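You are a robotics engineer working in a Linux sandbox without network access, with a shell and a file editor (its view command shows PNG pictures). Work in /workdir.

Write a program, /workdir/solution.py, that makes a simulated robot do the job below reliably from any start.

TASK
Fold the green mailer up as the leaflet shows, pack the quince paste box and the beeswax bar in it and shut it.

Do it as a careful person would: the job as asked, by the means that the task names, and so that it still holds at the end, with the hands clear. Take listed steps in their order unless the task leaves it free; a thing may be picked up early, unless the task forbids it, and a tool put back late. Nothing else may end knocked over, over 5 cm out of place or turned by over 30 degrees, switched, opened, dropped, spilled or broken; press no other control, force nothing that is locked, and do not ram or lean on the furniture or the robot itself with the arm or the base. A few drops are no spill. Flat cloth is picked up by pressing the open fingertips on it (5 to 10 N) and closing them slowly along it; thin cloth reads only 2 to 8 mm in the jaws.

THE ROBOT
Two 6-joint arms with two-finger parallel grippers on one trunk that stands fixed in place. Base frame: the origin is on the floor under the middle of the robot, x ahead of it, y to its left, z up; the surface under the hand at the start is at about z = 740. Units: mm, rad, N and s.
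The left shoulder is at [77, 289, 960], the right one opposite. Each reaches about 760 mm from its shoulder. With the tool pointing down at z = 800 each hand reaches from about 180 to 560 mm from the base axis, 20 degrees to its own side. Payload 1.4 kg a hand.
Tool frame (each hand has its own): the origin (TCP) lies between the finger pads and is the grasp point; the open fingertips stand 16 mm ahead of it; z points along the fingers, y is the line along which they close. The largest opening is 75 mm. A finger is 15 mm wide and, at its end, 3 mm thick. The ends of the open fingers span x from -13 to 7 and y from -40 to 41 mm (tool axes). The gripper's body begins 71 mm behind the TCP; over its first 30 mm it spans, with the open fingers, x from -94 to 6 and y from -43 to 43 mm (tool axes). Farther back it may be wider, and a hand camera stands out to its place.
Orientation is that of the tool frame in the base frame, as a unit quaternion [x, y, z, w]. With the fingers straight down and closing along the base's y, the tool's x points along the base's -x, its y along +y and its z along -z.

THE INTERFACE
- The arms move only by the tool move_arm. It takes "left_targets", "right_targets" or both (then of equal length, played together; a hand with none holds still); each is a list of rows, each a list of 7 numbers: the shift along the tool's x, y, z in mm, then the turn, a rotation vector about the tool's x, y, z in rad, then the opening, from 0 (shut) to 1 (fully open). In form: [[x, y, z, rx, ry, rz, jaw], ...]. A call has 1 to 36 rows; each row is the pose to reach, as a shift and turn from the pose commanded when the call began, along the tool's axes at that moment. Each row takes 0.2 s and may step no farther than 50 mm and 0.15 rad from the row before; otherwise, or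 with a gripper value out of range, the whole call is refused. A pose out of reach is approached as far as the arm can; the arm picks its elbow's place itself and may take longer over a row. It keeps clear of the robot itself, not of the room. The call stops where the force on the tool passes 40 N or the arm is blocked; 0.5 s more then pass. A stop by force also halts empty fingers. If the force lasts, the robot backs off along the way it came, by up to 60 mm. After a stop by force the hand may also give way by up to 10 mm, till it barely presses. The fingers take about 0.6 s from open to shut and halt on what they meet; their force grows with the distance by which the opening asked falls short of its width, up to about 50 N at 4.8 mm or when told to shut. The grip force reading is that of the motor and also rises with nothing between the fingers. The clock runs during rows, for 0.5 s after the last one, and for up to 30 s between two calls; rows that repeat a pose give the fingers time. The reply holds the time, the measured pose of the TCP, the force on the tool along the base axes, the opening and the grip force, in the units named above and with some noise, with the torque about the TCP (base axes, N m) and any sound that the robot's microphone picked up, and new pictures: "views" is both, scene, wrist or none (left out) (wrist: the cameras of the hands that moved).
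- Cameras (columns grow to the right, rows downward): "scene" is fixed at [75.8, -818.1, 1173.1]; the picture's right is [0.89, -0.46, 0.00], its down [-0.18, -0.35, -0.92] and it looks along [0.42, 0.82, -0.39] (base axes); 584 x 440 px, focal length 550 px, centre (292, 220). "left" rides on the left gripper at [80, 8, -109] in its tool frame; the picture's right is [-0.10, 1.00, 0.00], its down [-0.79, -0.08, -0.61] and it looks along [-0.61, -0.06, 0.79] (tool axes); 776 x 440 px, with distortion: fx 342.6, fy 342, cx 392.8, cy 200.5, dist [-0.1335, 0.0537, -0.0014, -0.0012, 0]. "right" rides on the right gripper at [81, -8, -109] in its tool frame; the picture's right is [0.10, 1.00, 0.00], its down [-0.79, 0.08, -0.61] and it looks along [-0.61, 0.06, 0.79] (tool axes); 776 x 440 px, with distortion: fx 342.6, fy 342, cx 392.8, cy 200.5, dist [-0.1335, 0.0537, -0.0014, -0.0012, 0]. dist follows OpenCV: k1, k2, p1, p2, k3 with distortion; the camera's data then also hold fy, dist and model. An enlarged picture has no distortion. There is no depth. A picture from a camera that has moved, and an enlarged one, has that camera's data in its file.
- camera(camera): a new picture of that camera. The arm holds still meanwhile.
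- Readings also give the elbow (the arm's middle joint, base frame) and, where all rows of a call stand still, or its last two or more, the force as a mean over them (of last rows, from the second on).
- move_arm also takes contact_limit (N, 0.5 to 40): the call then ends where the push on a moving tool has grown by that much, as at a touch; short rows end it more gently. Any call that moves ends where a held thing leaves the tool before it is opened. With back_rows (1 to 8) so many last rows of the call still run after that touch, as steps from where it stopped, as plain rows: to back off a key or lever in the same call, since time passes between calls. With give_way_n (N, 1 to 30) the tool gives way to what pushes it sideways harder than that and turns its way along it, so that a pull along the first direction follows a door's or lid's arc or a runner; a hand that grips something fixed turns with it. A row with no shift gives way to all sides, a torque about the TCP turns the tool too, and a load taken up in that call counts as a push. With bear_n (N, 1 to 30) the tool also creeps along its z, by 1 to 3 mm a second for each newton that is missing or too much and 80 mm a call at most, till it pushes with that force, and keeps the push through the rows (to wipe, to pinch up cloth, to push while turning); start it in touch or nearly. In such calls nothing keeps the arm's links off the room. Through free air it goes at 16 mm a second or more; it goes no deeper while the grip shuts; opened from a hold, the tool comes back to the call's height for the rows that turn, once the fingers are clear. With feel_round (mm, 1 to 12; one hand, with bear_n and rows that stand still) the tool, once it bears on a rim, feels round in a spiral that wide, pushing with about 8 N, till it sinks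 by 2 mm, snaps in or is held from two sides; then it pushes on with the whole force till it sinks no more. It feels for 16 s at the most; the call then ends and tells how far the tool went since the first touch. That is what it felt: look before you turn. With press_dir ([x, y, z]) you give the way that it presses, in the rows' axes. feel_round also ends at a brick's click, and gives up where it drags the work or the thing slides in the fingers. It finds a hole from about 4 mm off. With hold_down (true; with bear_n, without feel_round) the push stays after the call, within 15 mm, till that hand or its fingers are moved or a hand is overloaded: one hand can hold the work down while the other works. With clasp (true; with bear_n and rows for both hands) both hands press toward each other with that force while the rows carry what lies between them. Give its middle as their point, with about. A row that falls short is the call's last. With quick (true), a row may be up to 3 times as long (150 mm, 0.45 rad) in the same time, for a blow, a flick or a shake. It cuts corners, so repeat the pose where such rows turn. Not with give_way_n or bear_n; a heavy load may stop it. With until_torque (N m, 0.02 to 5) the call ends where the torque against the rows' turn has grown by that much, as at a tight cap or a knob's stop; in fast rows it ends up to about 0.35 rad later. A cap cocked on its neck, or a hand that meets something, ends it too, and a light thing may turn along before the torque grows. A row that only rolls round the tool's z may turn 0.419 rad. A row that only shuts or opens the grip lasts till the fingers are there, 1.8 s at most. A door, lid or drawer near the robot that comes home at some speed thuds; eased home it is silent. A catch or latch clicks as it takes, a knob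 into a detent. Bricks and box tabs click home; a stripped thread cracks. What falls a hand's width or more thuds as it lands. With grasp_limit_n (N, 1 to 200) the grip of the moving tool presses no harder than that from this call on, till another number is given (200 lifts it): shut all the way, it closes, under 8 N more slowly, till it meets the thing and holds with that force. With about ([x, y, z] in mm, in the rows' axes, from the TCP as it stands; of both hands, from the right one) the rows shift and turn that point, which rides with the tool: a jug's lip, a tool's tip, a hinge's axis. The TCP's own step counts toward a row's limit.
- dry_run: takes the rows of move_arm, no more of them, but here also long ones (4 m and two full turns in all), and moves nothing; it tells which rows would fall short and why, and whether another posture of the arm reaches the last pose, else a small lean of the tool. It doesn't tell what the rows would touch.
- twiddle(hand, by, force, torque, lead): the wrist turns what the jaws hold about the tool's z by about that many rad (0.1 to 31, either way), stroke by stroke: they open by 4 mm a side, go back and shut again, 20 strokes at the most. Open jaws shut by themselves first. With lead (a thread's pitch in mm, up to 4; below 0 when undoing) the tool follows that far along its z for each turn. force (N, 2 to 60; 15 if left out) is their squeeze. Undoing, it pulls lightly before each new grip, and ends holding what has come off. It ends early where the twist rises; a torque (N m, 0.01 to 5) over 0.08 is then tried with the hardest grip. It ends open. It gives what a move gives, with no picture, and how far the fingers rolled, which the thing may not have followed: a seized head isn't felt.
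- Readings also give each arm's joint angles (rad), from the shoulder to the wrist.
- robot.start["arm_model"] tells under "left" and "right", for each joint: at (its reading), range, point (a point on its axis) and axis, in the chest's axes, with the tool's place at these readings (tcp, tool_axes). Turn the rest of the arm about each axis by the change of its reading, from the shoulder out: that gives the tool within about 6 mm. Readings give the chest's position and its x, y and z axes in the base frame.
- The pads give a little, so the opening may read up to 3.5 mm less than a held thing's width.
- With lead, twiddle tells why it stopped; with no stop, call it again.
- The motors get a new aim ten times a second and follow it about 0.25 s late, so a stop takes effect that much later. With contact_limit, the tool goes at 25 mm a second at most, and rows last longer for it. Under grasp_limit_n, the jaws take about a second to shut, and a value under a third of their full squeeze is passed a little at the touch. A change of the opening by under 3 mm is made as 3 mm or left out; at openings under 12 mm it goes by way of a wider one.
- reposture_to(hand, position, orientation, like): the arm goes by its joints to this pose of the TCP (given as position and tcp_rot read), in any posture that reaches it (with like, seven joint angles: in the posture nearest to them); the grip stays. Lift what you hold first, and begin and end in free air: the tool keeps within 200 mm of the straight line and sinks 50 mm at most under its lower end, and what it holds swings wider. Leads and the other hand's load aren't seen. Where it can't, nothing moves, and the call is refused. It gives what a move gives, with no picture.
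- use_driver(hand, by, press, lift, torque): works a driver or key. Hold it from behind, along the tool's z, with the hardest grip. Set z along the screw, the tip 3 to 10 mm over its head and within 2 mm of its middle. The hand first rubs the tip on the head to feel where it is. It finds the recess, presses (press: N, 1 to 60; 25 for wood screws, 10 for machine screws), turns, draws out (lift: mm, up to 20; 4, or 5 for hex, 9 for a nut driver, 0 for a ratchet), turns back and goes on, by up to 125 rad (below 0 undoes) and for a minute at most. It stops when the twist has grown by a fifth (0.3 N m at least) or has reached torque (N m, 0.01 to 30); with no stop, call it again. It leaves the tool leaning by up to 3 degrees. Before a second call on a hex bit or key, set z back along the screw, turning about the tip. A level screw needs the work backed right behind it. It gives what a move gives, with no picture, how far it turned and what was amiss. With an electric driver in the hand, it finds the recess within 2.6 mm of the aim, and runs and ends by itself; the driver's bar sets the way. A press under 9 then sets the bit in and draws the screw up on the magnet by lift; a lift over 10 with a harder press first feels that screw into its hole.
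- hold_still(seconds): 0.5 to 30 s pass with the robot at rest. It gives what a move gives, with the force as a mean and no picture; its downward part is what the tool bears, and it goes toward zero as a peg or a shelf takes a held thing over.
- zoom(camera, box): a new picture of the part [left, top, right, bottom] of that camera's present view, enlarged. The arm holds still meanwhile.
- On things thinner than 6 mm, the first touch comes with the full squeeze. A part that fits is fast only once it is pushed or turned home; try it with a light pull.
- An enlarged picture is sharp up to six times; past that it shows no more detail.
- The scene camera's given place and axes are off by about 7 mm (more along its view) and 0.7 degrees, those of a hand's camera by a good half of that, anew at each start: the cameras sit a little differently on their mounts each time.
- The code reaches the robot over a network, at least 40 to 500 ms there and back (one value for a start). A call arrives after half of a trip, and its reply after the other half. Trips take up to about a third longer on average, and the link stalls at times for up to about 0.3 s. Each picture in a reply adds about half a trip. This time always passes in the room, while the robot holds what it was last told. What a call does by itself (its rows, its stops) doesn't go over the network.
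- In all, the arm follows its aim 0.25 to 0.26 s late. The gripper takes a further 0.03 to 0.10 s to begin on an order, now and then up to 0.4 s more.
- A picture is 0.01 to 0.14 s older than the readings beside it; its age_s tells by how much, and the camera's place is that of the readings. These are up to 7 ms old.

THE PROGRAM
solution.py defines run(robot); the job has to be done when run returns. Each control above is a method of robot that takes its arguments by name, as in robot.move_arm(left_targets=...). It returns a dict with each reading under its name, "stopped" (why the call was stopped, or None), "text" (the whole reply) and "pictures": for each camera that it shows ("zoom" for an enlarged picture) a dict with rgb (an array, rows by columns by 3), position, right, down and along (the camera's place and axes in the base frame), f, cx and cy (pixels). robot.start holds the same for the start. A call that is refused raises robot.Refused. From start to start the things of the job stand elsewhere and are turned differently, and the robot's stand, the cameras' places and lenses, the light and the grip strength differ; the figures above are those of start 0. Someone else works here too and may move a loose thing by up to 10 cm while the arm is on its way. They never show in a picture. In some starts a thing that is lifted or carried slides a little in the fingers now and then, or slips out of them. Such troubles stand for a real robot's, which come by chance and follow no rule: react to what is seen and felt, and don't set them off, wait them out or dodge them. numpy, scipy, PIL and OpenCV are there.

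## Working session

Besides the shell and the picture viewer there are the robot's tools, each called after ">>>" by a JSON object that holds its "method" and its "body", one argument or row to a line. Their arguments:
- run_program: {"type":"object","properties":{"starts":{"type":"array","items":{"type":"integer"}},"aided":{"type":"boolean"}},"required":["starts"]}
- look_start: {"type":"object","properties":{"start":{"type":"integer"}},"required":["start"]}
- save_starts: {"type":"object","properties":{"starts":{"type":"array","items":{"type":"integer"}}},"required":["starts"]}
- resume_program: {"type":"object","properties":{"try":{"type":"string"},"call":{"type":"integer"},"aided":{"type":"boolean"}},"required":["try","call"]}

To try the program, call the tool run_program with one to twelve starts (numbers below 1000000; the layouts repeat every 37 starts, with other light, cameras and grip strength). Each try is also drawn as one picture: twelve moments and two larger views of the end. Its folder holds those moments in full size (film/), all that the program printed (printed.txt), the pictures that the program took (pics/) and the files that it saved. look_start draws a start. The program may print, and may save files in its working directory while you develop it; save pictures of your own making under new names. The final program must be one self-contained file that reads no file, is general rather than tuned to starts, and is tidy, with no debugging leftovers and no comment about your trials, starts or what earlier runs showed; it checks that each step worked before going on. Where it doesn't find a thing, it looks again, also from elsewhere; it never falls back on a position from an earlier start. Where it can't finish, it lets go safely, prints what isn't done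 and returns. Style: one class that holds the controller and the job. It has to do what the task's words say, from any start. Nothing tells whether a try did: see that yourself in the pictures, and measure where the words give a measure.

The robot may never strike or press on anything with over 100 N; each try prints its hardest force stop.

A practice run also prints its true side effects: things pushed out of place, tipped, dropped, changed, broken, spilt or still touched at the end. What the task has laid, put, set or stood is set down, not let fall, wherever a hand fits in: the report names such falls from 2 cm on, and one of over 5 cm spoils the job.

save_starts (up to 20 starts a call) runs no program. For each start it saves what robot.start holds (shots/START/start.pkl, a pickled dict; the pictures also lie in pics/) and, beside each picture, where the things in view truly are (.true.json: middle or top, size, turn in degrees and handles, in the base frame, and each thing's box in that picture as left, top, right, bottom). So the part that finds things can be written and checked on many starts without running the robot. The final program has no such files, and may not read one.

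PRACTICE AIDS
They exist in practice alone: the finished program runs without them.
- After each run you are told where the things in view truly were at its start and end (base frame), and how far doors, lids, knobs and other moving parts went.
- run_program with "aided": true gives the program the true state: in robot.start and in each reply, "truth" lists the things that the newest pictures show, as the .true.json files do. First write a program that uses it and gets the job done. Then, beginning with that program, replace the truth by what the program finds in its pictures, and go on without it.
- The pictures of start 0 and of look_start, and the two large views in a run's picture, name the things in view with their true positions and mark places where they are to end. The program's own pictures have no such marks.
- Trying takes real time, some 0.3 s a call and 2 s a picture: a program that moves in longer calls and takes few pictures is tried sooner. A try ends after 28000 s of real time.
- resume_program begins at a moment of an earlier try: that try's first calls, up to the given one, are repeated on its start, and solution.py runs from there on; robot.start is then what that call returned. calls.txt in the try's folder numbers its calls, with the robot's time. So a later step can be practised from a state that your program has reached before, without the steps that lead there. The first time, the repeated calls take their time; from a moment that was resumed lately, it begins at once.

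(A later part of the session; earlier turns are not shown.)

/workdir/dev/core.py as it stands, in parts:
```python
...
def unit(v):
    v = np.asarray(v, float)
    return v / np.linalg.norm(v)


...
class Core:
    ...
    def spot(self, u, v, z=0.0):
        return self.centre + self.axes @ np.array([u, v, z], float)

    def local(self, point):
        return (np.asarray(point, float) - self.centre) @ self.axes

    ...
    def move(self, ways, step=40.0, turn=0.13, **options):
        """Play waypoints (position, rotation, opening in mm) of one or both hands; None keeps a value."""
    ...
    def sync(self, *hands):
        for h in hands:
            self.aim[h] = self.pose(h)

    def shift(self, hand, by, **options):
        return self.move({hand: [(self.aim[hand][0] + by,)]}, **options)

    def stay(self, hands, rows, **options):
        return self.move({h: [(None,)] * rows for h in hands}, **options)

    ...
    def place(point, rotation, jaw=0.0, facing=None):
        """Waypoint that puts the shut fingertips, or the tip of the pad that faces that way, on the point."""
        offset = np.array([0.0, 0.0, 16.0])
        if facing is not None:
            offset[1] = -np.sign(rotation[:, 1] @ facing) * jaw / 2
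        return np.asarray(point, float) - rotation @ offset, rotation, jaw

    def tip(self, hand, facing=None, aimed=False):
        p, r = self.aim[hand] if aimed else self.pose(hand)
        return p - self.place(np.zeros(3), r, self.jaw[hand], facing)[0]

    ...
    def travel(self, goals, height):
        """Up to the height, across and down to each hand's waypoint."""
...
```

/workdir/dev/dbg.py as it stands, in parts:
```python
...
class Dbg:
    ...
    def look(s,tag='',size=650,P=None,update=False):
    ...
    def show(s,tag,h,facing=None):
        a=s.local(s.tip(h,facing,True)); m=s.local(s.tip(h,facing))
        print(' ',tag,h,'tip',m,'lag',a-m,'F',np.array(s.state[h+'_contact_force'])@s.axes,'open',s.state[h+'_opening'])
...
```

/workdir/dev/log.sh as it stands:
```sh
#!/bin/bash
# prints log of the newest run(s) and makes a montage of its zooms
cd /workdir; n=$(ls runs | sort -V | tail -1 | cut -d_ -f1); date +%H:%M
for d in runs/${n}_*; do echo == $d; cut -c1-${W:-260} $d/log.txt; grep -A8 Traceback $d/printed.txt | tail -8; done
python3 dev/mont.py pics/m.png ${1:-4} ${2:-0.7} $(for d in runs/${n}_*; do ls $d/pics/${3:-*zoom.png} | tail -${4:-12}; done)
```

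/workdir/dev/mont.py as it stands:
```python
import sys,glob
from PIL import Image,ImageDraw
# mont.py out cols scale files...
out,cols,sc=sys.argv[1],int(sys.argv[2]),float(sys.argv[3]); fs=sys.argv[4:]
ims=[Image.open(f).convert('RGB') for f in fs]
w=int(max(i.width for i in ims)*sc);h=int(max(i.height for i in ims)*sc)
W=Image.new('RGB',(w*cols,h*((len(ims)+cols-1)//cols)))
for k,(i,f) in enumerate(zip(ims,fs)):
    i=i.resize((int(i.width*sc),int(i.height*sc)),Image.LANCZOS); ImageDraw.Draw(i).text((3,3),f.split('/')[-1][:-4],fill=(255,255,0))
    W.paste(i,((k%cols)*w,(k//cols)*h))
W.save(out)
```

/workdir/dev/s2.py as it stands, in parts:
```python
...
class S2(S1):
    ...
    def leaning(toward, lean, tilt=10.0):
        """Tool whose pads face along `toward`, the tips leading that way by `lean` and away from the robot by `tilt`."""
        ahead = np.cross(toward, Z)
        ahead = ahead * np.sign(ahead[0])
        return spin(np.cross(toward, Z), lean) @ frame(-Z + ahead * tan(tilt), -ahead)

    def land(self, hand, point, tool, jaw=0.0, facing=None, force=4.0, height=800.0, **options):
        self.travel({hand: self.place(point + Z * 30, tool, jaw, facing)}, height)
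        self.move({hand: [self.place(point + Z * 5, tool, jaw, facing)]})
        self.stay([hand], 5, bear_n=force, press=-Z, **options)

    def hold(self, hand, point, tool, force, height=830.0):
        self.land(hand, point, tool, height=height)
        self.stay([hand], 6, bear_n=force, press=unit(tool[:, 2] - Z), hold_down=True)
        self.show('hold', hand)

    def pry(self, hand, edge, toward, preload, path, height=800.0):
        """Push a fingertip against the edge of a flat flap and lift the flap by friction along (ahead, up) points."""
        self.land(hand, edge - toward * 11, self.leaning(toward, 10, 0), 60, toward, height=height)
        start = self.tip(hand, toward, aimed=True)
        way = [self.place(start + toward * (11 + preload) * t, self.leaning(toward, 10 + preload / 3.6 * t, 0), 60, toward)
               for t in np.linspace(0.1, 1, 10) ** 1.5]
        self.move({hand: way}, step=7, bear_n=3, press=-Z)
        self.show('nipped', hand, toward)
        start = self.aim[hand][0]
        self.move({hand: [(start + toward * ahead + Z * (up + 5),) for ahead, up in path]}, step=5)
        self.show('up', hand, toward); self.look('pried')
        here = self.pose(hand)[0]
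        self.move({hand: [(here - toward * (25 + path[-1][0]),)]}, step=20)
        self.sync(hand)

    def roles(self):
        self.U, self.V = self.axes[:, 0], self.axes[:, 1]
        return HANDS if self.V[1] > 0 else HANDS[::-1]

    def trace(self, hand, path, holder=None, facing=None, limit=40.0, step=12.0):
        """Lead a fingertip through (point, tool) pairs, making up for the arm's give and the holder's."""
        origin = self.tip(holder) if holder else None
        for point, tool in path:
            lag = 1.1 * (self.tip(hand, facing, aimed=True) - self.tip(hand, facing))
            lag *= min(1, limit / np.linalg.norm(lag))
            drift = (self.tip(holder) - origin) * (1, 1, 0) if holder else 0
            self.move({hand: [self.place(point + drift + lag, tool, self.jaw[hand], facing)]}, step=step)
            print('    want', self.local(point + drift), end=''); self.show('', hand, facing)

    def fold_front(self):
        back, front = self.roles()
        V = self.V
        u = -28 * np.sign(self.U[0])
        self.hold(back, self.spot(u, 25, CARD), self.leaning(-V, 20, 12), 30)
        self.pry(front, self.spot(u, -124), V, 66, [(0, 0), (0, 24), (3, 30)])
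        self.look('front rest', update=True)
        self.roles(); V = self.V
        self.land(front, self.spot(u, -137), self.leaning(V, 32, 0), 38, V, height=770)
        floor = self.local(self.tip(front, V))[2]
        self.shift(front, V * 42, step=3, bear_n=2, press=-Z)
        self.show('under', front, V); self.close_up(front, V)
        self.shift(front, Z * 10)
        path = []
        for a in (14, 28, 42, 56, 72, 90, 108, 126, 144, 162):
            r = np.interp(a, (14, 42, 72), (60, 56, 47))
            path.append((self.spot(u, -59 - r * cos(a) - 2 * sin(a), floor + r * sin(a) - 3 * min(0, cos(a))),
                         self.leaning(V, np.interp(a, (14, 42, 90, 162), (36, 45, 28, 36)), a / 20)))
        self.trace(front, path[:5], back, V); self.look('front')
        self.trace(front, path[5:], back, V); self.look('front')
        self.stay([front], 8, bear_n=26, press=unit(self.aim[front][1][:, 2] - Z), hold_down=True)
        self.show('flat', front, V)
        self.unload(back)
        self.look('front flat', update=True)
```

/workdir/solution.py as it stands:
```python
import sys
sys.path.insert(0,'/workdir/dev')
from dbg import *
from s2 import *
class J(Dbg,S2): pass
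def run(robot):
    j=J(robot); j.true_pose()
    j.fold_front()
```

View /workdir/pics/m.png

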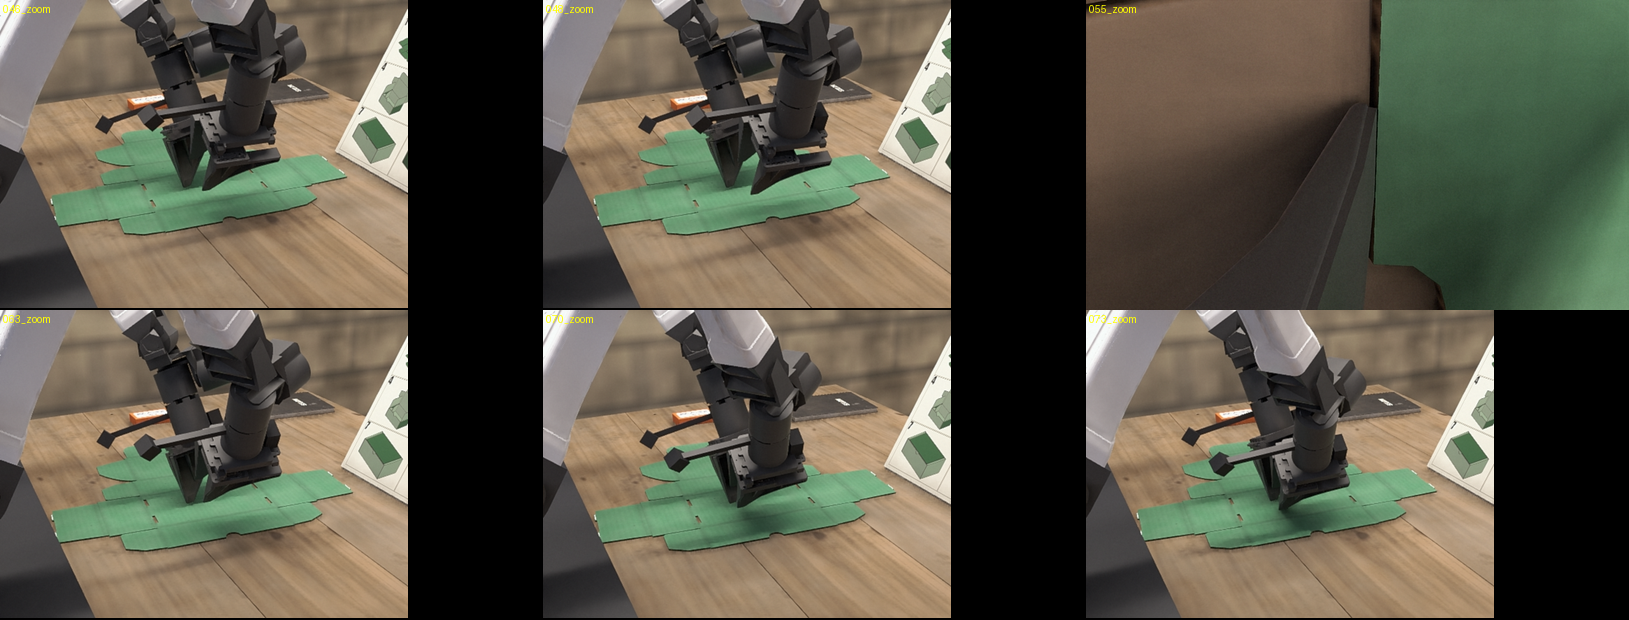

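```bash
cd /workdir && python3 - <<'E'
s=open('dev/s2.py').read()
a=s.index("    def hold(self"); b=s.index("    def pry(self")
s=s[:a]+'''    def lean_on(self, hand, force):
        """Press the fingertips down in stages and leave them pressing."""
        way = unit(self.aim[hand][1][:, 2] - Z)
        for attempt in range(3):
            if all(self.stay([hand], 3, bear_n=f, press=way, hold_down=True) for f in (0.5 * force, 0.85 * force, force)):
                self.show('hold', hand)
                return

    def hold(self, hand, point, tool, force, height=830.0):
        self.land(hand, point, tool, height=height)
        self.lean_on(hand, force)

    def withdraw(self, hand, by=60.0):
        self.sync(hand)
        self.shift(hand, -self.aim[hand][1][:, 2] * by, step=20)

'''+s[b:]
a=s.index("    def trace(self")
s=s[:a]+'''    def trace(self, hand, path, holder=None, facing=None, limit=40.0, step=12.0):
        """Lead a fingertip through (point, tool, opening), making up for the arm's give and the holder's."""
        for point, tool, jaw in path:
            lag = 1.1 * (self.tip(hand, facing, aimed=True) - self.tip(hand, facing))
            lag *= min(1, limit / max(np.linalg.norm(lag), 1))
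            drift = (self.tip(holder) - self.anchor) * (1, 1, 0) if holder else 0
            self.move({hand: [self.place(point + drift + lag, tool, jaw, facing)]}, step=step)
            print('    want', self.local(point + drift), end=''); self.show('', hand, facing)

    def fold_front(self):
        back, front = self.roles()
        V = self.V
        u = -28 * np.sign(self.U[0])
        self.hold(back, self.spot(u, 27, CARD), self.leaning(-V, 20, 12), 28)
        self.pry(front, self.spot(u, -124), V, 66, [(0, 0), (0, 24), (3, 30)])
        self.look('front rest', update=True)
        self.anchor = self.tip(back)
        self.roles(); V = self.V
        self.land(front, self.spot(u, -137), self.leaning(V, 32, 0), 38, V, height=770)
        floor = self.local(self.tip(front, V))[2]
        self.shift(front, V * 42, step=3, bear_n=2, press=-Z)
        self.show('under', front, V)
        self.shift(front, Z * 10)
        path = []
        for a in (14, 28, 42, 56, 72, 90, 108, 126, 144, 162, 176):
            r = np.interp(a, (14, 42, 72, 110, 150), (60, 56, 47, 47, 38))
            path.append((self.spot(u, -59 - r * cos(a) - 2 * sin(a), floor + r * sin(a) - 4 * min(0, cos(a))),
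                         self.leaning(V, np.interp(a, (14, 42, 90, 150), (36, 45, 30, 44)), a / 20), 38 if a < 160 else 0))
        self.trace(front, path[:5], back, V); self.look('front')
        self.trace(front, path[5:], back, V); self.look('front')
        self.lean_on(front, 24)
        self.withdraw(back)
        self.look('front flat', update=True)

    def fold_back(self):
        back, front = self.roles()
        V = self.V
        u = self.local(self.tip(front))[0]
        self.pry(back, self.spot(u, 297), -V, 45, [(0, 0), (0, 55), (2, 85), (12, 115), (22, 135)], height=830)
        self.look('back rest', 800, update=True)
        self.anchor = self.tip(front)
        self.roles(); V = self.V
        tool = self.leaning(-V, 45, 5)
        self.move({back: [self.place(self.spot(u, 335, 60), tool)]})
        self.sync(back)
        path = [(self.spot(u, v, z), tool, 0) for v, z in ((325, 15), (320, 6), (280, 6))]
        for r, a in ((214, 12), (208, 30), (200, 50), (185, 68), (140, 82), (95, 92), (58, 102), (54, 116), (54, 130), (54, 142), (54, 154)):
            path.append((self.spot(u, 59 + r * cos(a) + 4.5 * sin(a), 1.5 + r * sin(a) - 3 * cos(a)), self.leaning(-V, np.interp(a, (100, 150), (45, 25)), 5), 0))
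        for part in (path[:5], path[5:8], path[8:11], path[11:]):
            self.trace(back, part, front, step=20)
            self.look('back', 700)
        self.robot.hold_still(seconds=8)
        self.sync(back)
        self.move({back: [self.place(*p) for p in path[-2:8:-1]] + [self.place(self.spot(u, 110, 55), tool)]}, step=12)
        self.look('back rest', 700)
        self.withdraw(front, 110)
        self.look('both', 700)
'''
open('dev/s2.py','w').write(s)
E
echo "    if j.ang('front wall')>120: j.fold_back()" >> solution.py
```

```text
(no output)
```

>>> {"method": "resume_program", "body": {
  "try": "024_start0",
  "call": 26,
  "aided": true
}}

```text
start 0: the program ran to its end; ended at 128 s after 69 calls; force stops 0; side effects: none; picture: runs/032_start0/film.png
truly, at the start (base frame, mm): green mailer middle [433.0, -103.0, 741.0], turned -14.0 degrees; quince paste box middle [486.0, 309.0, 749.0], turned 53.0 degrees; green mailer inside top [434.0, -99.0, 743.0], turned -14.0 degrees; beeswax bar middle [346.0, -350.0, 749.0], turned -18.0 degrees; green mailer left lid wing middle [371.0, 101.0, 741.0], turned to 0.0 degrees (shut 90.0, open 0.0); green mailer left back ear middle [338.0, 14.0, 741.0], turned to 0.0 degrees (shut 90.0, open 0.0); green mailer left front ear middle [293.0, -161.0, 741.0], turned to -0.0 degrees (shut 90.0, open 0.0); green mailer left outer wall middle [306.0, -71.0, 741.0], turned to -0.0 degrees (shut 90.0, open 0.0); green mailer lid middle [478.0, 73.0, 741.0], turned to -0.0 degrees (shut 90.0, open 0.0); green mailer left wall top middle [272.0, -62.0, 741.0], turned to 0.0 degrees (shut 90.0, open 0.0); green mailer left inner wall middle [237.0, -53.0, 741.0], turned to 0.0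 degrees (shut 90.0, open 0.0); green mailer back wall middle [456.0, -14.0, 741.0], turned to -0.0 degrees (shut 90.0, open 0.0); green mailer front wall middle [411.0, -192.0, 741.0], turned to 0.0 degrees (shut 90.0, open 0.0); green mailer tuck flap middle [499.0, 156.0, 741.0], turned to -0.0 degrees (shut 90.0, open 0.0); green mailer right lid wing middle [586.0, 45.0, 741.0], turned to 0.0 degrees (shut 90.0, open 0.0); green mailer right front ear middle [528.0, -221.0, 741.0], turned to -0.0 degrees (shut 90.0, open 0.0)
truly, at the end (base frame, mm): green mailer middle [432.0, 11.0, 741.0], turned -1.0 degrees; quince paste box middle [488.0, 462.0, 749.0], turned 0.0 degrees; green mailer inside top [432.0, 15.0, 743.0], turned -1.0 degrees; beeswax bar middle [491.0, -454.0, 749.0], turned 1.0 degrees; green mailer lid middle [434.0, 115.0, 820.0], turned to 85.6 degrees (shut 90.0, open 0.0); green mailer back wall middle [433.0, 100.0, 753.0], turned to 20.5 degrees (shut 90.0, open 0.0); green mailer left front ear middle [316.0, -60.0, 775.0], turned to -43.8 degrees (shut 90.0, open 0.0); green mailer front wall middle [431.0, -44.0, 773.0], turned to 97.4 degrees (shut 90.0, open 0.0); green mailer left lid wing middle [323.0, 119.0, 821.0], turned to -6.8 degrees (shut 90.0, open 0.0); green mailer left back ear middle [312.0, 101.0, 753.0], turned to 0.5 degrees (shut 90.0, open 0.0); green mailer tuck flap middle [434.0, 106.0, 903.0], turned to -29.8 degrees (shut 90.0, open 0.0); green mailer right lid wing middle [545.0, 115.0, 821.0], turned to -6.8 degrees (shut 90.0, open 0.0); green mailer left outer wall middle [301.0, 13.0, 742.0], turned to 0.3 degrees (shut 90.0, open 0.0); green mailer right back ear middle [555.0, 96.0, 753.0], turned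 to 0.5 degrees (shut 90.0, open 0.0); green mailer right front ear middle [544.0, -65.0, 775.0], turned to -43.8 degrees (shut 90.0, open 0.0); green mailer left wall top middle [265.0, 14.0, 742.0], turned to -0.2 degrees (shut 90.0, open 0.0)
truly, parts that move: green mailer left lid wing turns from 90 (shut) to 0 (open) degrees: 0 at the start, -18.4 to 0.7 on the way, -6.8 at the end; green mailer left back ear turns from 90 (shut) to 0 (open) degrees: 0 at the start, 0 to 0.7 on the way, 0.5 at the end; green mailer left front ear turns from 90 (shut) to 0 (open) degrees: -0 at the start, -78.6 to 0.2 on the way, -43.8 at the end; green mailer left outer wall turns from 90 (shut) to 0 (open) degrees: -0 at the start, -0 to 0.9 on the way, 0.3 at the end; green mailer lid turns from 90 (shut) to 0 (open) degrees: -0 at the start, -0 to 142.8 on the way, 85.6 at the end; green mailer left wall top turns from 90 (shut) to 0 (open) degrees: 0 at the start, -0.2 to 0 on the way, -0.2 at the end; green mailer left inner wall turns from 90 (shut) to 0 (open) degrees: 0 at the start, -0.2 to 0 on the way, -0.2 at the end; green mailer back wall turns from 90 (shut) to 0 (open) degrees: -0 at the start, -0.1 to 50.7 on the way, 20.5 at the end
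```

```bash
cd /workdir && bash dev/log.sh 4 0.65 '*zoom.png' 16
```

```text
17:11
== runs/032_start0
  hold left tip [-29.6  24.9   0.5] lag [1.6 2.1 7.5] F [-5.2 11.  27.3] open 0.0
  nipped right tip [ -29.1 -111.3    1.9] lag [ 1.1 53.3  3.1] F [  6.8 -14.4   8. ] open 61.4
  up right tip [ -28.6 -106.1   31.2] lag [ 0.6 51.1  8.8] F [  1.  -13.8  -0.6] open 61.4
# pried t None box [427.0, -6.0, 741.0] -5.0 0 {'fw': 25}
# front rest t None box [427.0, -6.0, 741.0] -5.0 0 {'fw': 6}
  under right tip [ -30.3 -111.8    3.1] lag [ 2.3 16.8  1.9] F [ -0.1 -11.5   8.1] open 38.5
    want [ -27.9 -118.    16.6]   right tip [ -28.7 -110.3   19.3] lag [3.3 8.9 5.6] F [ 0.7 -0.5 -5.3] open 38.3
    want [ -27.9 -111.6   29.3]   right tip [ -27.1 -110.5   28.4] lag [2.8 8.7 7.1] F [ 3.6 -1.1 -4.7] open 38.3
    want [ -27.8 -102.5   39.6]   right tip [ -27.4 -105.1   38.5] lag [ 2.7 12.2  8.8] F [ 4.1 -2.9 -4.9] open 38.3
    want [-27.8 -90.2  45. ]   right tip [-27.8 -87.5  48.8] lag [ 3.  10.8  5.9] F [ 2.8 -4.4 -2.9] open 38.3
    want [-27.8 -76.   46.8]   right tip [-28.2 -77.1  48.7] lag [ 3.7 13.   4.6] F [-3.4 -7.   0.3] open 38.3
# front t None box [428.0, -7.0, 741.0] -5.0 0 {'fw': 62}
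    want [-27.5 -61.6  49.1]   right tip [-28.2 -60.6  52.5] lag [ 4.7 13.3  1.7] F [-4.2 -6.4  0.8] open 38.3
    want [-27.4 -47.   48. ]   right tip [-27.9 -42.8  50.4] lag [ 5.6 10.5 -0.5] F [-2.  -4.4  3.7] open 38.2
    want [-27.4 -35.7  39.6]   right tip [-26.3 -30.2  39.5] lag [ 5.   6.  -0.5] F [-1.1 -2.9  4.6] open 38.2
    want [-27.4 -29.   28.5]   right tip [-27.1 -24.6  34.1] lag [ 5.2  2.2 -6.2] F [-2.5 -7.4  9.5] open 38.0
    want [-27.3 -24.1  17.6]   right tip [-28.1 -20.3  27.2] lag [  6.4  -1.3 -16.3] F [ -0.8 -17.6  21.5] open 0.0
    want [-27.3 -21.7   8.7]   right tip [-29.5 -16.1  17.3] lag [  9.2  -7.  -26.5] F [ -0.8 -22.5  29. ] open 0.0
# front t None box [428.0, -7.0, 741.0] -5.0 0 {'lfe': -79, 'fw': 162, 'rfe': -79}
  hold right tip [-28.4 -17.1  18.7] lag [  8.1  -6.  -27.9] F [ -3.2 -14.8  22. ] open 0.0
# front flat t None box [432.0, 9.0, 741.0] -2.0 0 {'lbe': 1, 'lfe': -76, 'fw': 162, 'rfe': -76, 'low': 1, 'rbe': 1}
  nipped left tip [-29.7 294.4  -0.3] lag [  0.3 -42.4   5.3] F [ 0.5 15.   7.2] open 61.0
  up left tip [-28.5 243.2 138.3] lag [ -0.8 -13.2   6.7] F [-1.8  4.2  0.7] open 60.1
# pried t None box [434.0, 14.0, 741.0] -1.0 0 {'tf': 7, 'l': 34, 'lbe': 1, 'lfe': -77, 'fw': 162, 'bw': 10, 'rfe': -77, 'low': 1, 'rbe': 1}
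# back rest t None box [434.0, 14.0, 741.0] -1.0 0 {'l': 8, 'lfe': -77, 'fw': 162, 'rfe': -77, 'rbe': 1}
    want [-29.4 325.1  15. ]   left tip [-30.3 325.2  15.4] lag [ 0.9 -0.1 -0.4] F [-0.6 -0.4  1.8] open 0.0
    want [-29.4 320.1   6. ]   left tip [-28.3 319.1   5.1] lag [-0.2  0.8  0.4] F [-0.2  0.6  2.2] open 0.0
    want [-29.4 280.1   6. ]   left tip [-28.4 281.6   4.7] lag [-1.2 -0.5  1.7] F [ 2.2  2.4 -1.2] open 0.0
    want [-29.3 269.4  43.1]   left tip [-28.5 272.3  41.3] lag [-2.1 -3.5  3.6] F [ 2.6  3.6 -0.8] open 0.0
    want [-29.3 241.6 102.9]   left tip [-30.7 241.3 101.8] lag [-0.9 -3.6  5.1] F [ 4.3  3.1 -1. ] open 0.0
# back t None box [434.0, 14.0, 741.0] -1.0 0 {'tf': 4, 'l': 29, 'lfe': -77, 'fw': 162, 'bw': 10, 'rfe': -77, 'rbe': 1}
    want [-29.3 191.2 152.8]   left tip [-31.3 191.6 152.3] lag [ 1.  -4.4  6.1] F [ 0.4  0.8 -2.2] open 0.0
    want [-29.3 132.7 171.9]   left tip [-31.5 131.8 176.3] lag [ 3.4 -4.   2.3] F [ 1.1  1.7 -1.8] open 0.0
    want [-29.3  83.1 139.7]   left tip [-27.5  80.5 145.7] lag [ 1.9 -1.7 -3.4] F [-0.7  1.9  2.5] open 0.0
# back t None box [434.0, 14.0, 741.0] -1.0 0 {'tf': 2, 'l': 86, 'lfe': -77, 'fw': 162, 'bw': 22, 'rfe': -77, 'rbe': 1}
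    want [-29.3  60.5  96.5]   left tip [-29.4  56.1  96.6] lag [ 2.2  2.5 -3.8] F [-1.3  1.4  2.6] open 0.0
    want [-29.3  51.6  58.9]   left tip [-29.5  48.5  63.2] lag [ 2.6  5.9 -8.5] F [-3.6  1.2  6.3] open 0.0
    want [-29.2  39.7  51.3]   left tip [-29.5  34.9  56.3] lag [  3.1  11.2 -14.3] F [-2.6  1.7  7.6] open 0.0
# back t None box [434.0, 14.0, 741.0] -1.0 0 {'tf': 1, 'llw': -4, 'l': 138, 'lfe': -77, 'fw': 162, 'bw': 25, 'rlw': -4, 'rfe': -77, 'rbe': 1}
    want [-29.2  28.1  44.8]   left tip [-30.5  27.6  48.6] lag [  4.7  12.9 -19.5] F [-4.   7.  15.2] open 0.0
    want [-29.2  19.5  37.1]   left tip [-30.4  15.8  36.5] lag [  6.4  17.9 -20.8] F [-1.2  3.2 15.3] open 0.0
    want [-29.2  12.2  27.9]   left tip [-28.2   5.2  30.7] lag [  6.   26.7 -25.7] F [-1.4  1.1 18.3] open 0.0
# back t None box [434.0, 14.0, 741.0] -1.0 0 {'tf': -54, 'llw': -13, 'l': 141, 'lfe': -77, 'fw': 162, 'bw': 51, 'rlw': -13, 'rfe': -77, 'rbe': 1}
# back rest t None box [434.0, 19.0, 741.0] -1.0 0 {'tf': -30, 'llw': -7, 'l': 87, 'lfe': -76, 'fw': 162, 'bw': 20, 'rlw': -7, 'rfe': -76, 'rbe': 1, 'row': 1}
# both t None box [432.0, 11.0, 741.0] -1.0 0 {'tf': -30, 'llw': -7, 'l': 86, 'lfe': -44, 'fw': 97, 'bw': 20, 'rlw': -7, 'rfe': -44, 'row': 1}
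```

View /workdir/pics/m.png

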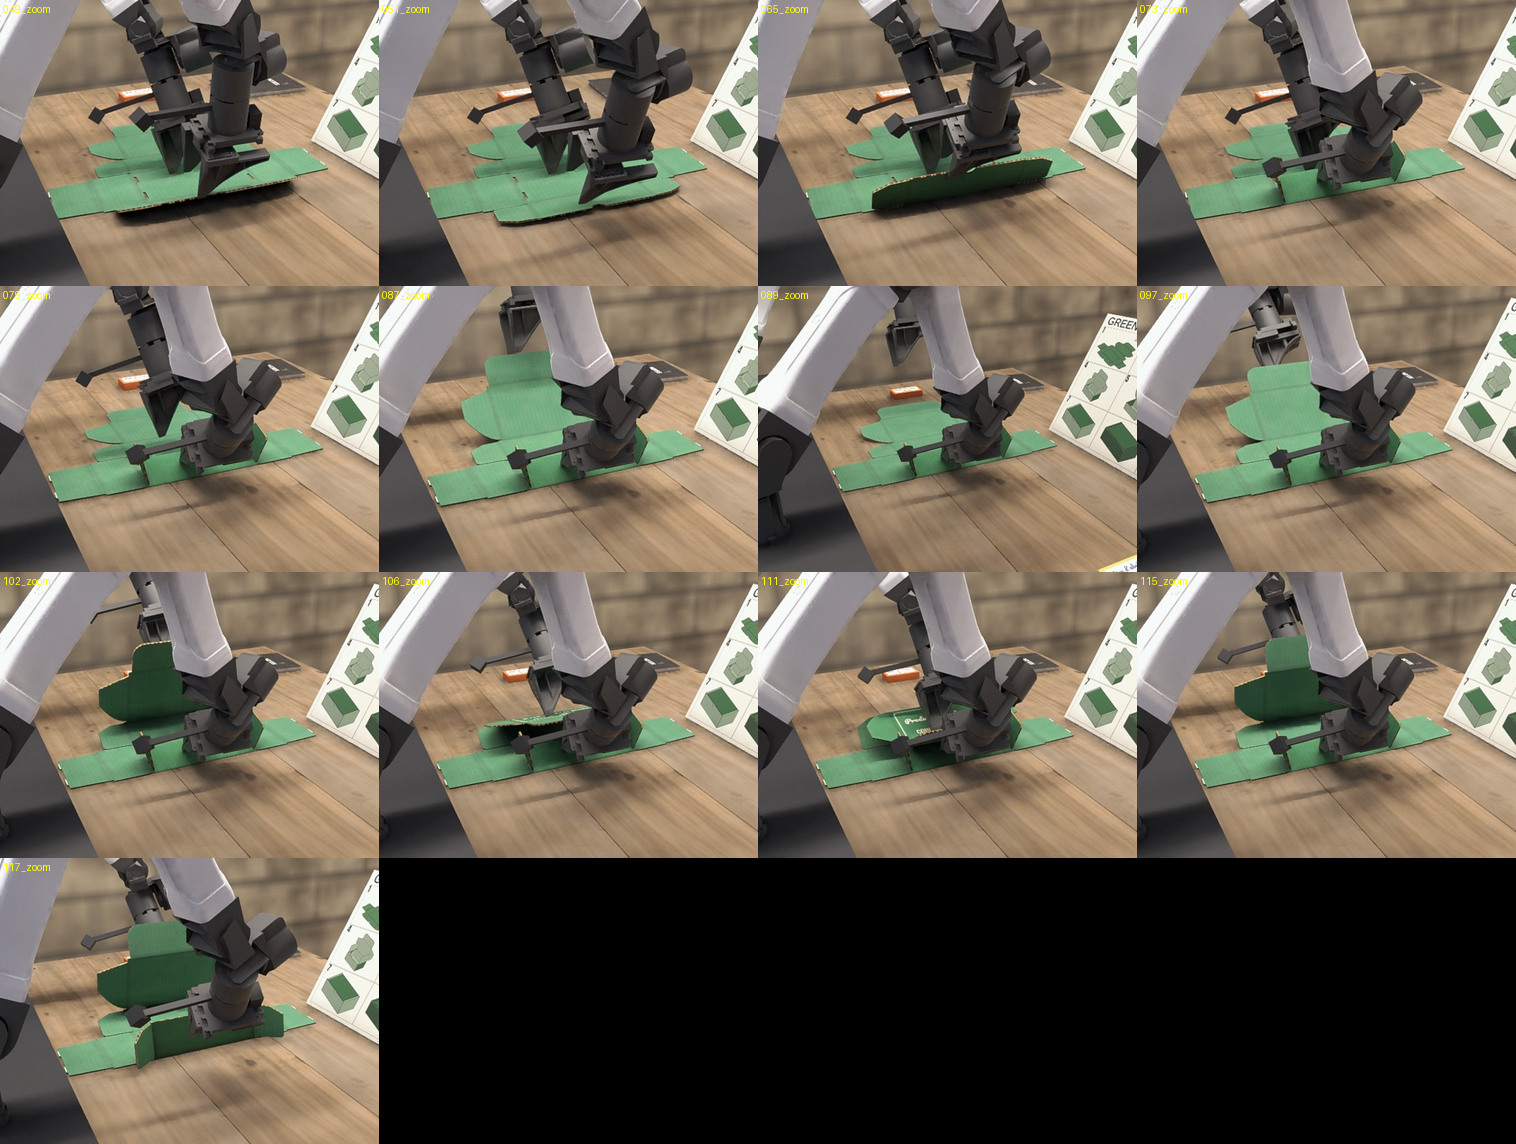

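```bash
cd /workdir
python3 - <<'E'
s=open('dev/s2.py').read()
a=s.index("    def fold_front(self")
s=s[:a]+'''    def fold_front(self):
        back, front = self.roles()
        V = self.V
        u = -28 * np.sign(self.U[0])
        self.hold(back, self.spot(u, 27, CARD), self.leaning(-V, 20, 12), 28)
        self.pry(front, self.spot(u, -124), V, 66, [(0, 0), (0, 24), (3, 30)])
        self.look('front rest', update=True)
        self.anchor = self.tip(back)
        self.roles(); V = self.V
        self.land(front, self.spot(u, -137), self.leaning(V, 32, 0), 38, V, height=770)
        floor = self.local(self.tip(front, V))[2]
        self.shift(front, V * 42, step=3, bear_n=2, press=-Z)
        self.show('under', front, V)
        self.shift(front, Z * 10)
        path = []
        for a in (14, 30, 48, 68, 90, 110, 126, 138, 146, 146):
            r = np.interp(a, (14, 42, 72), (60, 56, 48))
            path.append((self.spot(u, -59 - r * cos(a) - 2 * sin(a), floor + r * sin(a) - 4 * min(0, cos(a))),
                         self.leaning(V, np.interp(a, (14, 42, 90, 146), (36, 45, 30, 40)), a / 20), 38))
        self.trace(front, path, back, V); self.look('front')
        self.robot.hold_still(seconds=8); self.look('front')
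        self.sync(front)
        self.move({front: [self.place(*p, V) for p in path[-3:2:-1]] + [self.place(self.spot(u, -125, 60), *path[3][1:], V)]}, step=15)
        self.withdraw(back)
        self.look('front rest', update=True)

    def fold_back(self):
        back, front = self.roles()
        V = self.V
        u = -28 * np.sign(self.U[0])
        self.travel({back: self.place(self.spot(u, 310, 60), self.leaning(-V, 10, 0), 60, -V)}, 830)
        self.travel({front: self.place(self.spot(u, -15, 85), self.leaning(V, 10, 12))}, 850)
        self.hold(front, self.spot(u, -22, CARD), self.leaning(V, 20, 12), 24, height=780)
        self.pry(back, self.spot(u, 297), -V, 40, [(0, 0), (0, 55), (4, 90), (18, 130)], height=780)
        self.look('back rest', 800, update=True)
        self.anchor = self.tip(front)
        self.roles(); V = self.V
        tool = self.leaning(-V, 48, 5)
        self.move({back: [self.place(self.spot(u, v, z), tool) for v, z in ((335, 90), (325, 12))]})
        self.sync(back)
        path = [(self.spot(u, v, z), tool, 0) for v, z in ((318, 6), (275, 6), (262, 60), (215, 118), (172, 128), (152, 70), (140, 25), (134, 6), (114, 5))]
        for a in (20, 40, 62, 85, 105, 122, 135, 146, 146):
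            path.append((self.spot(u, 59 + 52 * cos(a) + 4.5 * sin(a), 1.5 + 52 * sin(a) - 3 * cos(a)), self.leaning(-V, np.interp(a, (60, 146), (48, 38)), 5), 0))
        for part in (path[:5], path[5:8], path[8:10], path[10:13], path[13:]):
            self.trace(back, part, front, step=20)
            self.look('back', 700)
        self.robot.hold_still(seconds=8)
        self.sync(back)
        self.move({back: [self.place(*p) for p in path[-3:10:-1]] + [self.place(self.spot(u, 130, 45), tool)]}, step=15)
        self.look('back rest', 700)
        self.withdraw(front, 110)
        self.look('both', 700)
'''
open('dev/s2.py','w').write(s)
E
sed -i "s/>120: j.fold_back/>60: j.fold_back/" solution.py
```

```text
(no output)
```

>>> {"method": "resume_program", "body": {
  "try": "024_start0",
  "call": 26,
  "aided": true
}}

```text
start 0: the program ran to its end; ended at 148 s after 80 calls; force stops 1, the hardest at 40 N; side effects: none; picture: runs/033_start0/film.png
truly, at the start (base frame, mm): green mailer middle [433.0, -103.0, 741.0], turned -14.0 degrees; quince paste box middle [486.0, 309.0, 749.0], turned 53.0 degrees; green mailer inside top [434.0, -99.0, 743.0], turned -14.0 degrees; beeswax bar middle [346.0, -350.0, 749.0], turned -18.0 degrees; green mailer left lid wing middle [371.0, 101.0, 741.0], turned to 0.0 degrees (shut 90.0, open 0.0); green mailer left back ear middle [338.0, 14.0, 741.0], turned to 0.0 degrees (shut 90.0, open 0.0); green mailer left front ear middle [293.0, -161.0, 741.0], turned to -0.0 degrees (shut 90.0, open 0.0); green mailer left outer wall middle [306.0, -71.0, 741.0], turned to -0.0 degrees (shut 90.0, open 0.0); green mailer lid middle [478.0, 73.0, 741.0], turned to -0.0 degrees (shut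 90.0, open 0.0); green mailer left wall top middle [272.0, -62.0, 741.0], turned to 0.0 degrees (shut 90.0, open 0.0); green mailer left inner wall middle [237.0, -53.0, 741.0], turned to 0.0 degrees (shut 90.0, open 0.0); green mailer back wall middle [456.0, -14.0, 741.0], turned to -0.0 degrees (shut 90.0, open 0.0); green mailer front wall middle [411.0, -192.0, 741.0], turned to 0.0 degrees (shut 90.0, open 0.0); green mailer tuck flap middle [499.0, 156.0, 741.0], turned to -0.0 degrees (shut 90.0, open 0.0); green mailer right lid wing middle [586.0, 45.0, 741.0], turned to 0.0 degrees (shut 90.0, open 0.0); green mailer right front ear middle [528.0, -221.0, 741.0], turned to -0.0 degrees (shut 90.0, open 0.0)
truly, at the end (base frame, mm): green mailer middle [428.0, -8.0, 742.0], turned -5.0 degrees; quince paste box middle [488.0, 462.0, 749.0], turned 0.0 degrees; green mailer inside top [428.0, -4.0, 743.0], turned -5.0 degrees; beeswax bar middle [491.0, -454.0, 749.0], turned 1.0 degrees; green mailer lid middle [443.0, 173.0, 744.0], turned to 2.8 degrees (shut 90.0, open 0.0); green mailer back wall middle [436.0, 84.0, 741.0], turned to -0.0 degrees (shut 90.0, open 0.0); green mailer front wall middle [423.0, -75.0, 773.0], turned to 74.2 degrees (shut 90.0, open 0.0); green mailer left lid wing middle [332.0, 183.0, 745.0], turned to 0.5 degrees (shut 90.0, open 0.0); green mailer left front ear middle [302.0, -68.0, 771.0], turned to -7.2 degrees (shut 90.0, open 0.0); green mailer left back ear middle [315.0, 92.0, 742.0], turned to 0.3 degrees (shut 90.0, open 0.0); green mailer tuck flap middle [450.0, 259.0, 749.0], turned to 0.4 degrees (shut 90.0, open 0.0); green mailer right lid wing middle [554.0, 164.0, 745.0], turned to 0.4 degrees (shut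 90.0, open 0.0); green mailer left outer wall middle [298.0, 3.0, 742.0], turned to 0.0 degrees (shut 90.0, open 0.0); green mailer right back ear middle [556.0, 72.0, 742.0], turned to 0.3 degrees (shut 90.0, open 0.0); green mailer left wall top middle [262.0, 6.0, 742.0], turned to -0.0 degrees (shut 90.0, open 0.0); green mailer right front ear middle [543.0, -88.0, 771.0], turned to -7.2 degrees (shut 90.0, open 0.0)
truly, parts that move: green mailer left lid wing turns from 90 (shut) to 0 (open) degrees: 0 at the start, 0 to 0.5 on the way, 0.5 at the end; green mailer left back ear turns from 90 (shut) to 0 (open) degrees: 0 at the start, 0 to 0.3 on the way, 0.3 at the end; green mailer left front ear turns from 90 (shut) to 0 (open) degrees: -0 at the start, -19.1 to 0.2 on the way, -7.2 at the end; green mailer left outer wall turns from 90 (shut) to 0 (open) degrees: -0 at the start, -0 to -0 on the way, 0 at the end; green mailer lid turns from 90 (shut) to 0 (open) degrees: -0 at the start, -0 to 3.7 on the way, 2.8 at the end; green mailer left wall top turns from 90 (shut) to 0 (open) degrees: 0 at the start, 0 to 0 on the way, -0 at the end; green mailer left inner wall turns from 90 (shut) to 0 (open) degrees: 0 at the start, 0 to 0 on the way, -0 at the end; green mailer back wall turns from 90 (shut) to 0 (open) degrees: -0 at the start, -0.1 to -0 on the way, -0 at the end
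```

```bash
cd /workdir && bash dev/log.sh 4 0.65 '*zoom.png' 12
```

```text
17:17
== runs/033_start0
  hold left tip [-29.4  25.3   0.6] lag [1.4 1.7 7.4] F [-4.2  9.5 26.4] open 0.0
  nipped right tip [ -31.2 -111.8    1.6] lag [ 3.2 53.8  3.4] F [  0.7 -16.3   9.7] open 61.4
  up right tip [ -30.3 -106.5   30.9] lag [ 2.3 51.5  9.1] F [  0.3 -14.2   0. ] open 61.4
# pried t None box [428.0, -6.0, 741.0] -5.0 0 {'fw': 25}
# front rest t None box [428.0, -6.0, 741.0] -5.0 0 {'fw': 6}
  under right tip [ -30.1 -111.6    3.3] lag [ 2.1 16.6  1.7] F [-1.4 -8.3  0.9] open 38.5
    want [ -27.8 -117.9   16.7]   right tip [ -28.1 -110.    20.1] lag [2.3 8.9 4.3] F [ 3.6  0.  -6.6] open 38.3
    want [ -27.8 -110.4   31. ]   right tip [ -27.3 -109.6   29.1] lag [2.  9.  6.7] F [ 3.  -1.1 -5.8] open 38.3
    want [-27.8 -97.3  42.6]   right tip [ -27.7 -101.    41.5] lag [ 2.1 13.6  8.5] F [ 2.8 -4.7 -4. ] open 38.5
    want [-27.8 -79.7  47.7]   right tip [-28.7 -77.7  51.6] lag [ 3.2 13.   5.4] F [-3.4 -5.3 -2.3] open 38.3
    want [-27.8 -61.6  50.2]   right tip [-29.  -57.7  55.1] lag [ 4.8 10.4  1. ] F [-3.5 -6.   2.1] open 38.3
    want [-27.7 -45.   48.6]   right tip [-28.6 -43.4  50.8] lag [ 6.1  9.8 -1. ] F [-0.2 -4.   4.2] open 38.2
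    want [-27.7 -33.   43.4]   right tip [-27.  -29.8  43.9] lag [ 6.   7.7 -1.6] F [-1.3 -3.2  3.3] open 38.2
    want [-27.7 -25.4  37.3]   right tip [-27.4 -22.5  38. ] lag [ 6.4  5.5 -2.5] F [-1.6 -4.9  5.6] open 38.2
    want [-27.7 -21.1  32.3]   right tip [-27.8 -20.1  34.8] lag [ 7.1  5.1 -5.3] F [-1.1 -8.7 11.5] open 38.0
    want [-27.6 -21.1  32.3]   right tip [-27.7 -19.2  33.4] lag [ 8.   3.7 -6.8] F [-2.9 -7.4 11.6] open 38.0
# front t None box [428.0, -7.0, 741.0] -5.0 0 {'lfe': -17, 'fw': 143, 'rfe': -17}
# front t None box [428.0, -7.0, 741.0] -5.0 0 {'lfe': -19, 'fw': 143, 'rfe': -19}
# front rest t None box [428.0, -7.0, 742.0] -5.0 0 {'lfe': -7, 'fw': 84, 'rfe': -7}
  hold right tip [-29.4 -20.9   5.7] lag [ 1.4 -1.1  2.3] F [-2.7 -9.6 24.3] open 0.0
  nipped left tip [-25.2 290.8  -0.4] lag [ -2.8 -33.8   5.4] F [ 2.4 12.7  6.7] open 61.2
  up left tip [-25.4 240.2 133.8] lag [-2.6 -1.2  6.2] F [-0.2  0.4 -1.6] open 60.1
# pried t None box [428.0, -7.0, 741.0] -5.0 0 {'l': 3, 'lfe': -7, 'fw': 74, 'rfe': -7}
# back rest t None box [428.0, -7.0, 741.0] -5.0 0 {'l': 3, 'lfe': -7, 'fw': 74, 'rfe': -7}
    want [-28. 318.   6.]   left tip [-28.1 317.1   5.5] lag [0.1 0.9 0.5] F [4.2 4.8 0.6] open 0.0
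  !! 116.8 ['stopped in row 3 (left hand): the force on the tool passed its limit at 40 N (the readings are from after the stop); the commanded pose is now the measured one']
    want [-28.  275.1   6. ]   left tip [-27.  303.2   8.6] lag [0. 0. 0.] F [0.2 0.4 0.6] open 0.0
    want [-27.5 262.9  60. ]   left tip [-27.6 265.3  55.3] lag [ 0.1 -2.4  4.7] F [ 4.8  2.2 -2.2] open 0.0
    want [-27.4 215.8 118. ]   left tip [-27.5 214.9 114.1] lag [ 0.3 -1.8  9.1] F [ 4.4  2.2 -1.5] open 0.0
    want [-27.4 172.9 128. ]   left tip [-29.2 171.4 128.7] lag [ 2.1 -0.6  9.4] F [2.  1.2 0.2] open 0.0
# back t None box [428.0, -6.0, 741.0] -5.0 0 {'l': 4, 'lfe': -7, 'fw': 74, 'rfe': -7}
    want [-27.4 152.9  70. ]   left tip [-27.7 155.3  75.4] lag [ 2.6 -3.   4.9] F [0.1 1.4 2.5] open 0.0
    want [-27.4 140.9  25. ]   left tip [-26.7 139.2  26.3] lag [ 2.2 -1.6  4.1] F [-0.4  0.8  2.2] open 0.0
    want [-27.4 134.9   6. ]   left tip [-27.9 136.5   7. ] lag [ 2.9 -3.4  3.5] F [-3.6  0.2  4.1] open 0.0
# back t None box [428.0, -6.0, 741.0] -5.0 0 {'l': 2, 'lfe': -7, 'fw': 74, 'rfe': -7}
    want [-27.4 114.9   5. ]   left tip [-27.5 117.8   5.8] lag [ 3.3 -6.6  3.1] F [ 0.7 10.9  5.2] open 0.0
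    want [-27.  109.2  16.5]   left tip [-28.1 106.8  11. ] lag [ 4.7 -4.9  8.8] F [ 3.1 -0.2 -1.4] open 0.0
# back t None box [428.0, -8.0, 741.0] -5.0 0 {'l': 3, 'lfe': -7, 'fw': 74, 'rfe': -7}
    want [-27.1 101.4  32.6]   left tip [-23.8 100.5  33.7] lag [ 1.9 -4.5  8.6] F [-0.2  0.4 -2.5] open 0.0
    want [-27.1  87.   46. ]   left tip [-28.3  83.4  48.4] lag [ 3.3 -1.4  7. ] F [ 2.9  0.6 -1.2] open 0.0
    want [-27.1  67.8  53. ]   left tip [-25.6  66.2  53.4] lag [2.1 0.  7.4] F [ 0.   0.8 -1.2] open 0.0
# back t None box [428.0, -8.0, 741.0] -5.0 0 {'l': 3, 'lfe': -7, 'fw': 74, 'rfe': -7}
    want [-27.1  49.6  52.5]   left tip [-27.3  51.1  53.9] lag [ 2.5 -1.4  6.7] F [ 0.   0.  -0.8] open 0.0
    want [-27.1  35.1  47.2]   left tip [-28.3  35.2  50.2] lag [ 3.9 -1.6  4.3] F [-3.9  1.2  2.2] open 0.0
    want [-27.1  25.3  40.4]   left tip [-27.   24.5  39.7] lag [ 4.2 -1.   5.5] F [-3.6  1.1  2.5] open 0.0
    want [-27.   18.4  33.1]   left tip [-26.2  19.5  33.1] lag [ 3.7 -2.3  6. ] F [-4.5  0.9  1.8] open 0.0
    want [-27.   18.4  33.1]   left tip [-26.8  17.8  33.5] lag [ 3.9 -1.9  6.2] F [-1.1  0.1 -0.1] open 0.0
# back t None box [428.0, -8.0, 741.0] -5.0 0 {'l': 3, 'lfe': -7, 'fw': 74, 'rfe': -7}
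# back rest t None box [428.0, -8.0, 741.0] -5.0 0 {'l': 3, 'lfe': -7, 'fw': 74, 'rfe': -7}
# both t None box [428.0, -8.0, 742.0] -5.0 0 {'l': 3, 'lfe': -7, 'fw': 74, 'rfe': -7}
```

View /workdir/pics/m.png

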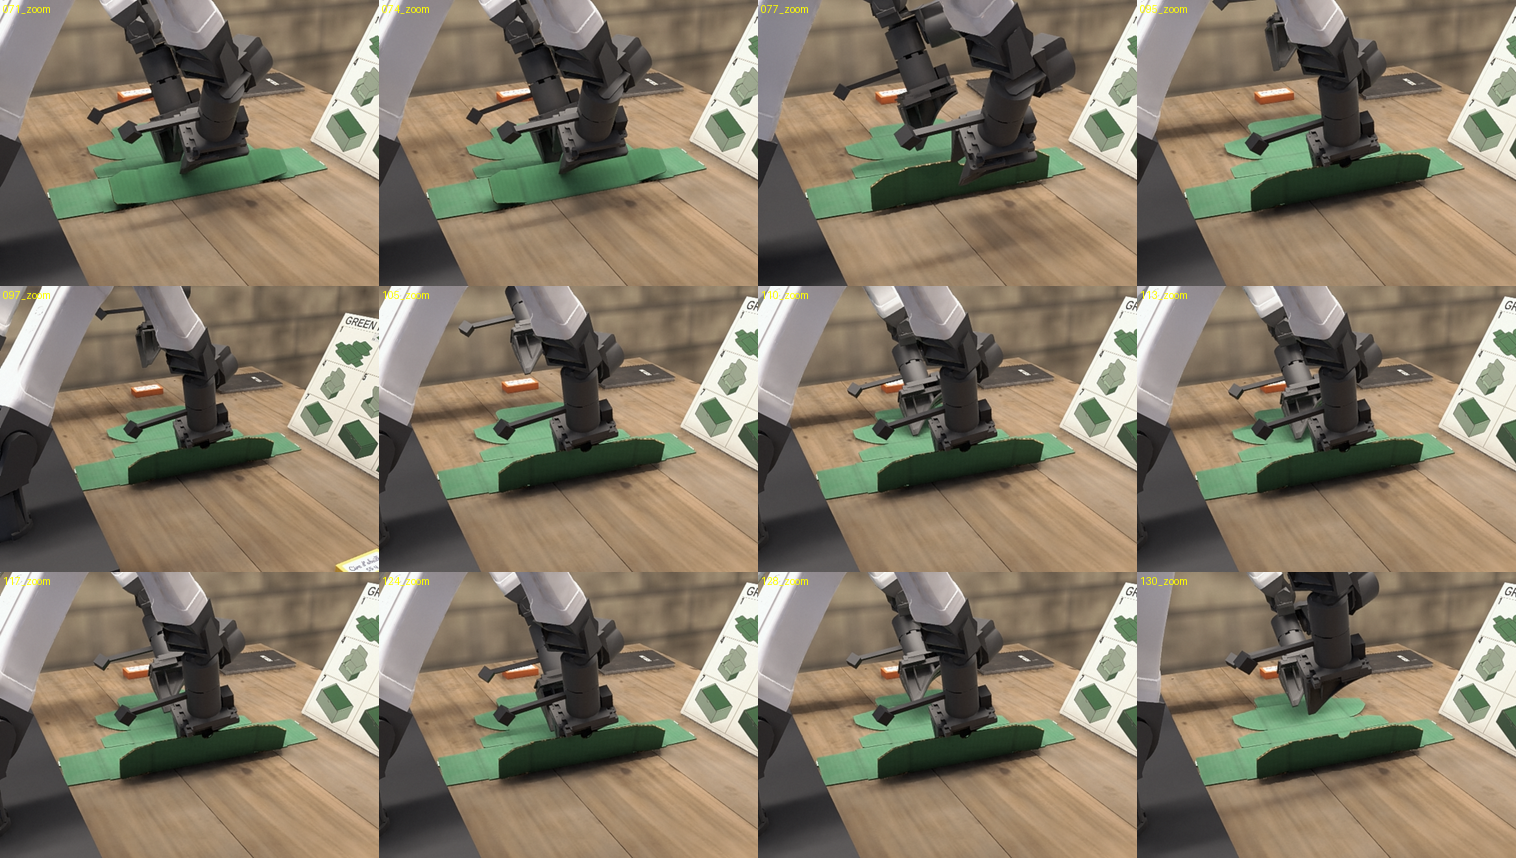

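```bash
cd /workdir && python3 - <<'E'
s=open('dev/s2.py').read()
a=s.index("        self.trace(front, path, back, V); self.look('front')"); b=s.index("        self.look('back rest', 800")
s=s[:a]+'''        path[-1] = (*path[-1][:2], 0)
        self.trace(front, path, back, V); self.look('front')
        self.withdraw(back)
        self.look('front held', update=True)

    def fold_back(self):
        back, front = self.roles()
        V = self.V
        u = self.local(self.tip(front))[0]
        self.pry(back, self.spot(u, 297), -V, 42, [(0, 0), (0, 45), (12, 90), (42, 133)], height=830)
'''+s[b:]
s=s.replace("((318, 6), (275, 6), (262, 60)","((318, 9), (275, 9), (262, 60)")
s=s.replace("print('    want', self.local(point + drift), end=''); self.show('', hand, facing)","self.traced(hand, point + drift, facing, holder)")
open('dev/s2.py','w').write(s)
s=open('dev/dbg.py').read()
s+='''    def traced(s,h,want,facing,holder):
        a=s.local(s.tip(h,facing,True)); m=s.local(s.tip(h,facing)); I=lambda x: np.round(x).astype(int).tolist()
        print('    at',I(m),'err',I(m-s.local(want)),'lag',I(a-m),'F',I(np.array(s.state[h+'_contact_force'])@s.axes),*(('holder',I(s.local(s.tip(holder))),I(np.array(s.state[holder+'_contact_force'])@s.axes)) if holder else ()))
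'''
open('dev/dbg.py','w').write(s)
E
```

```text
(no output)
```

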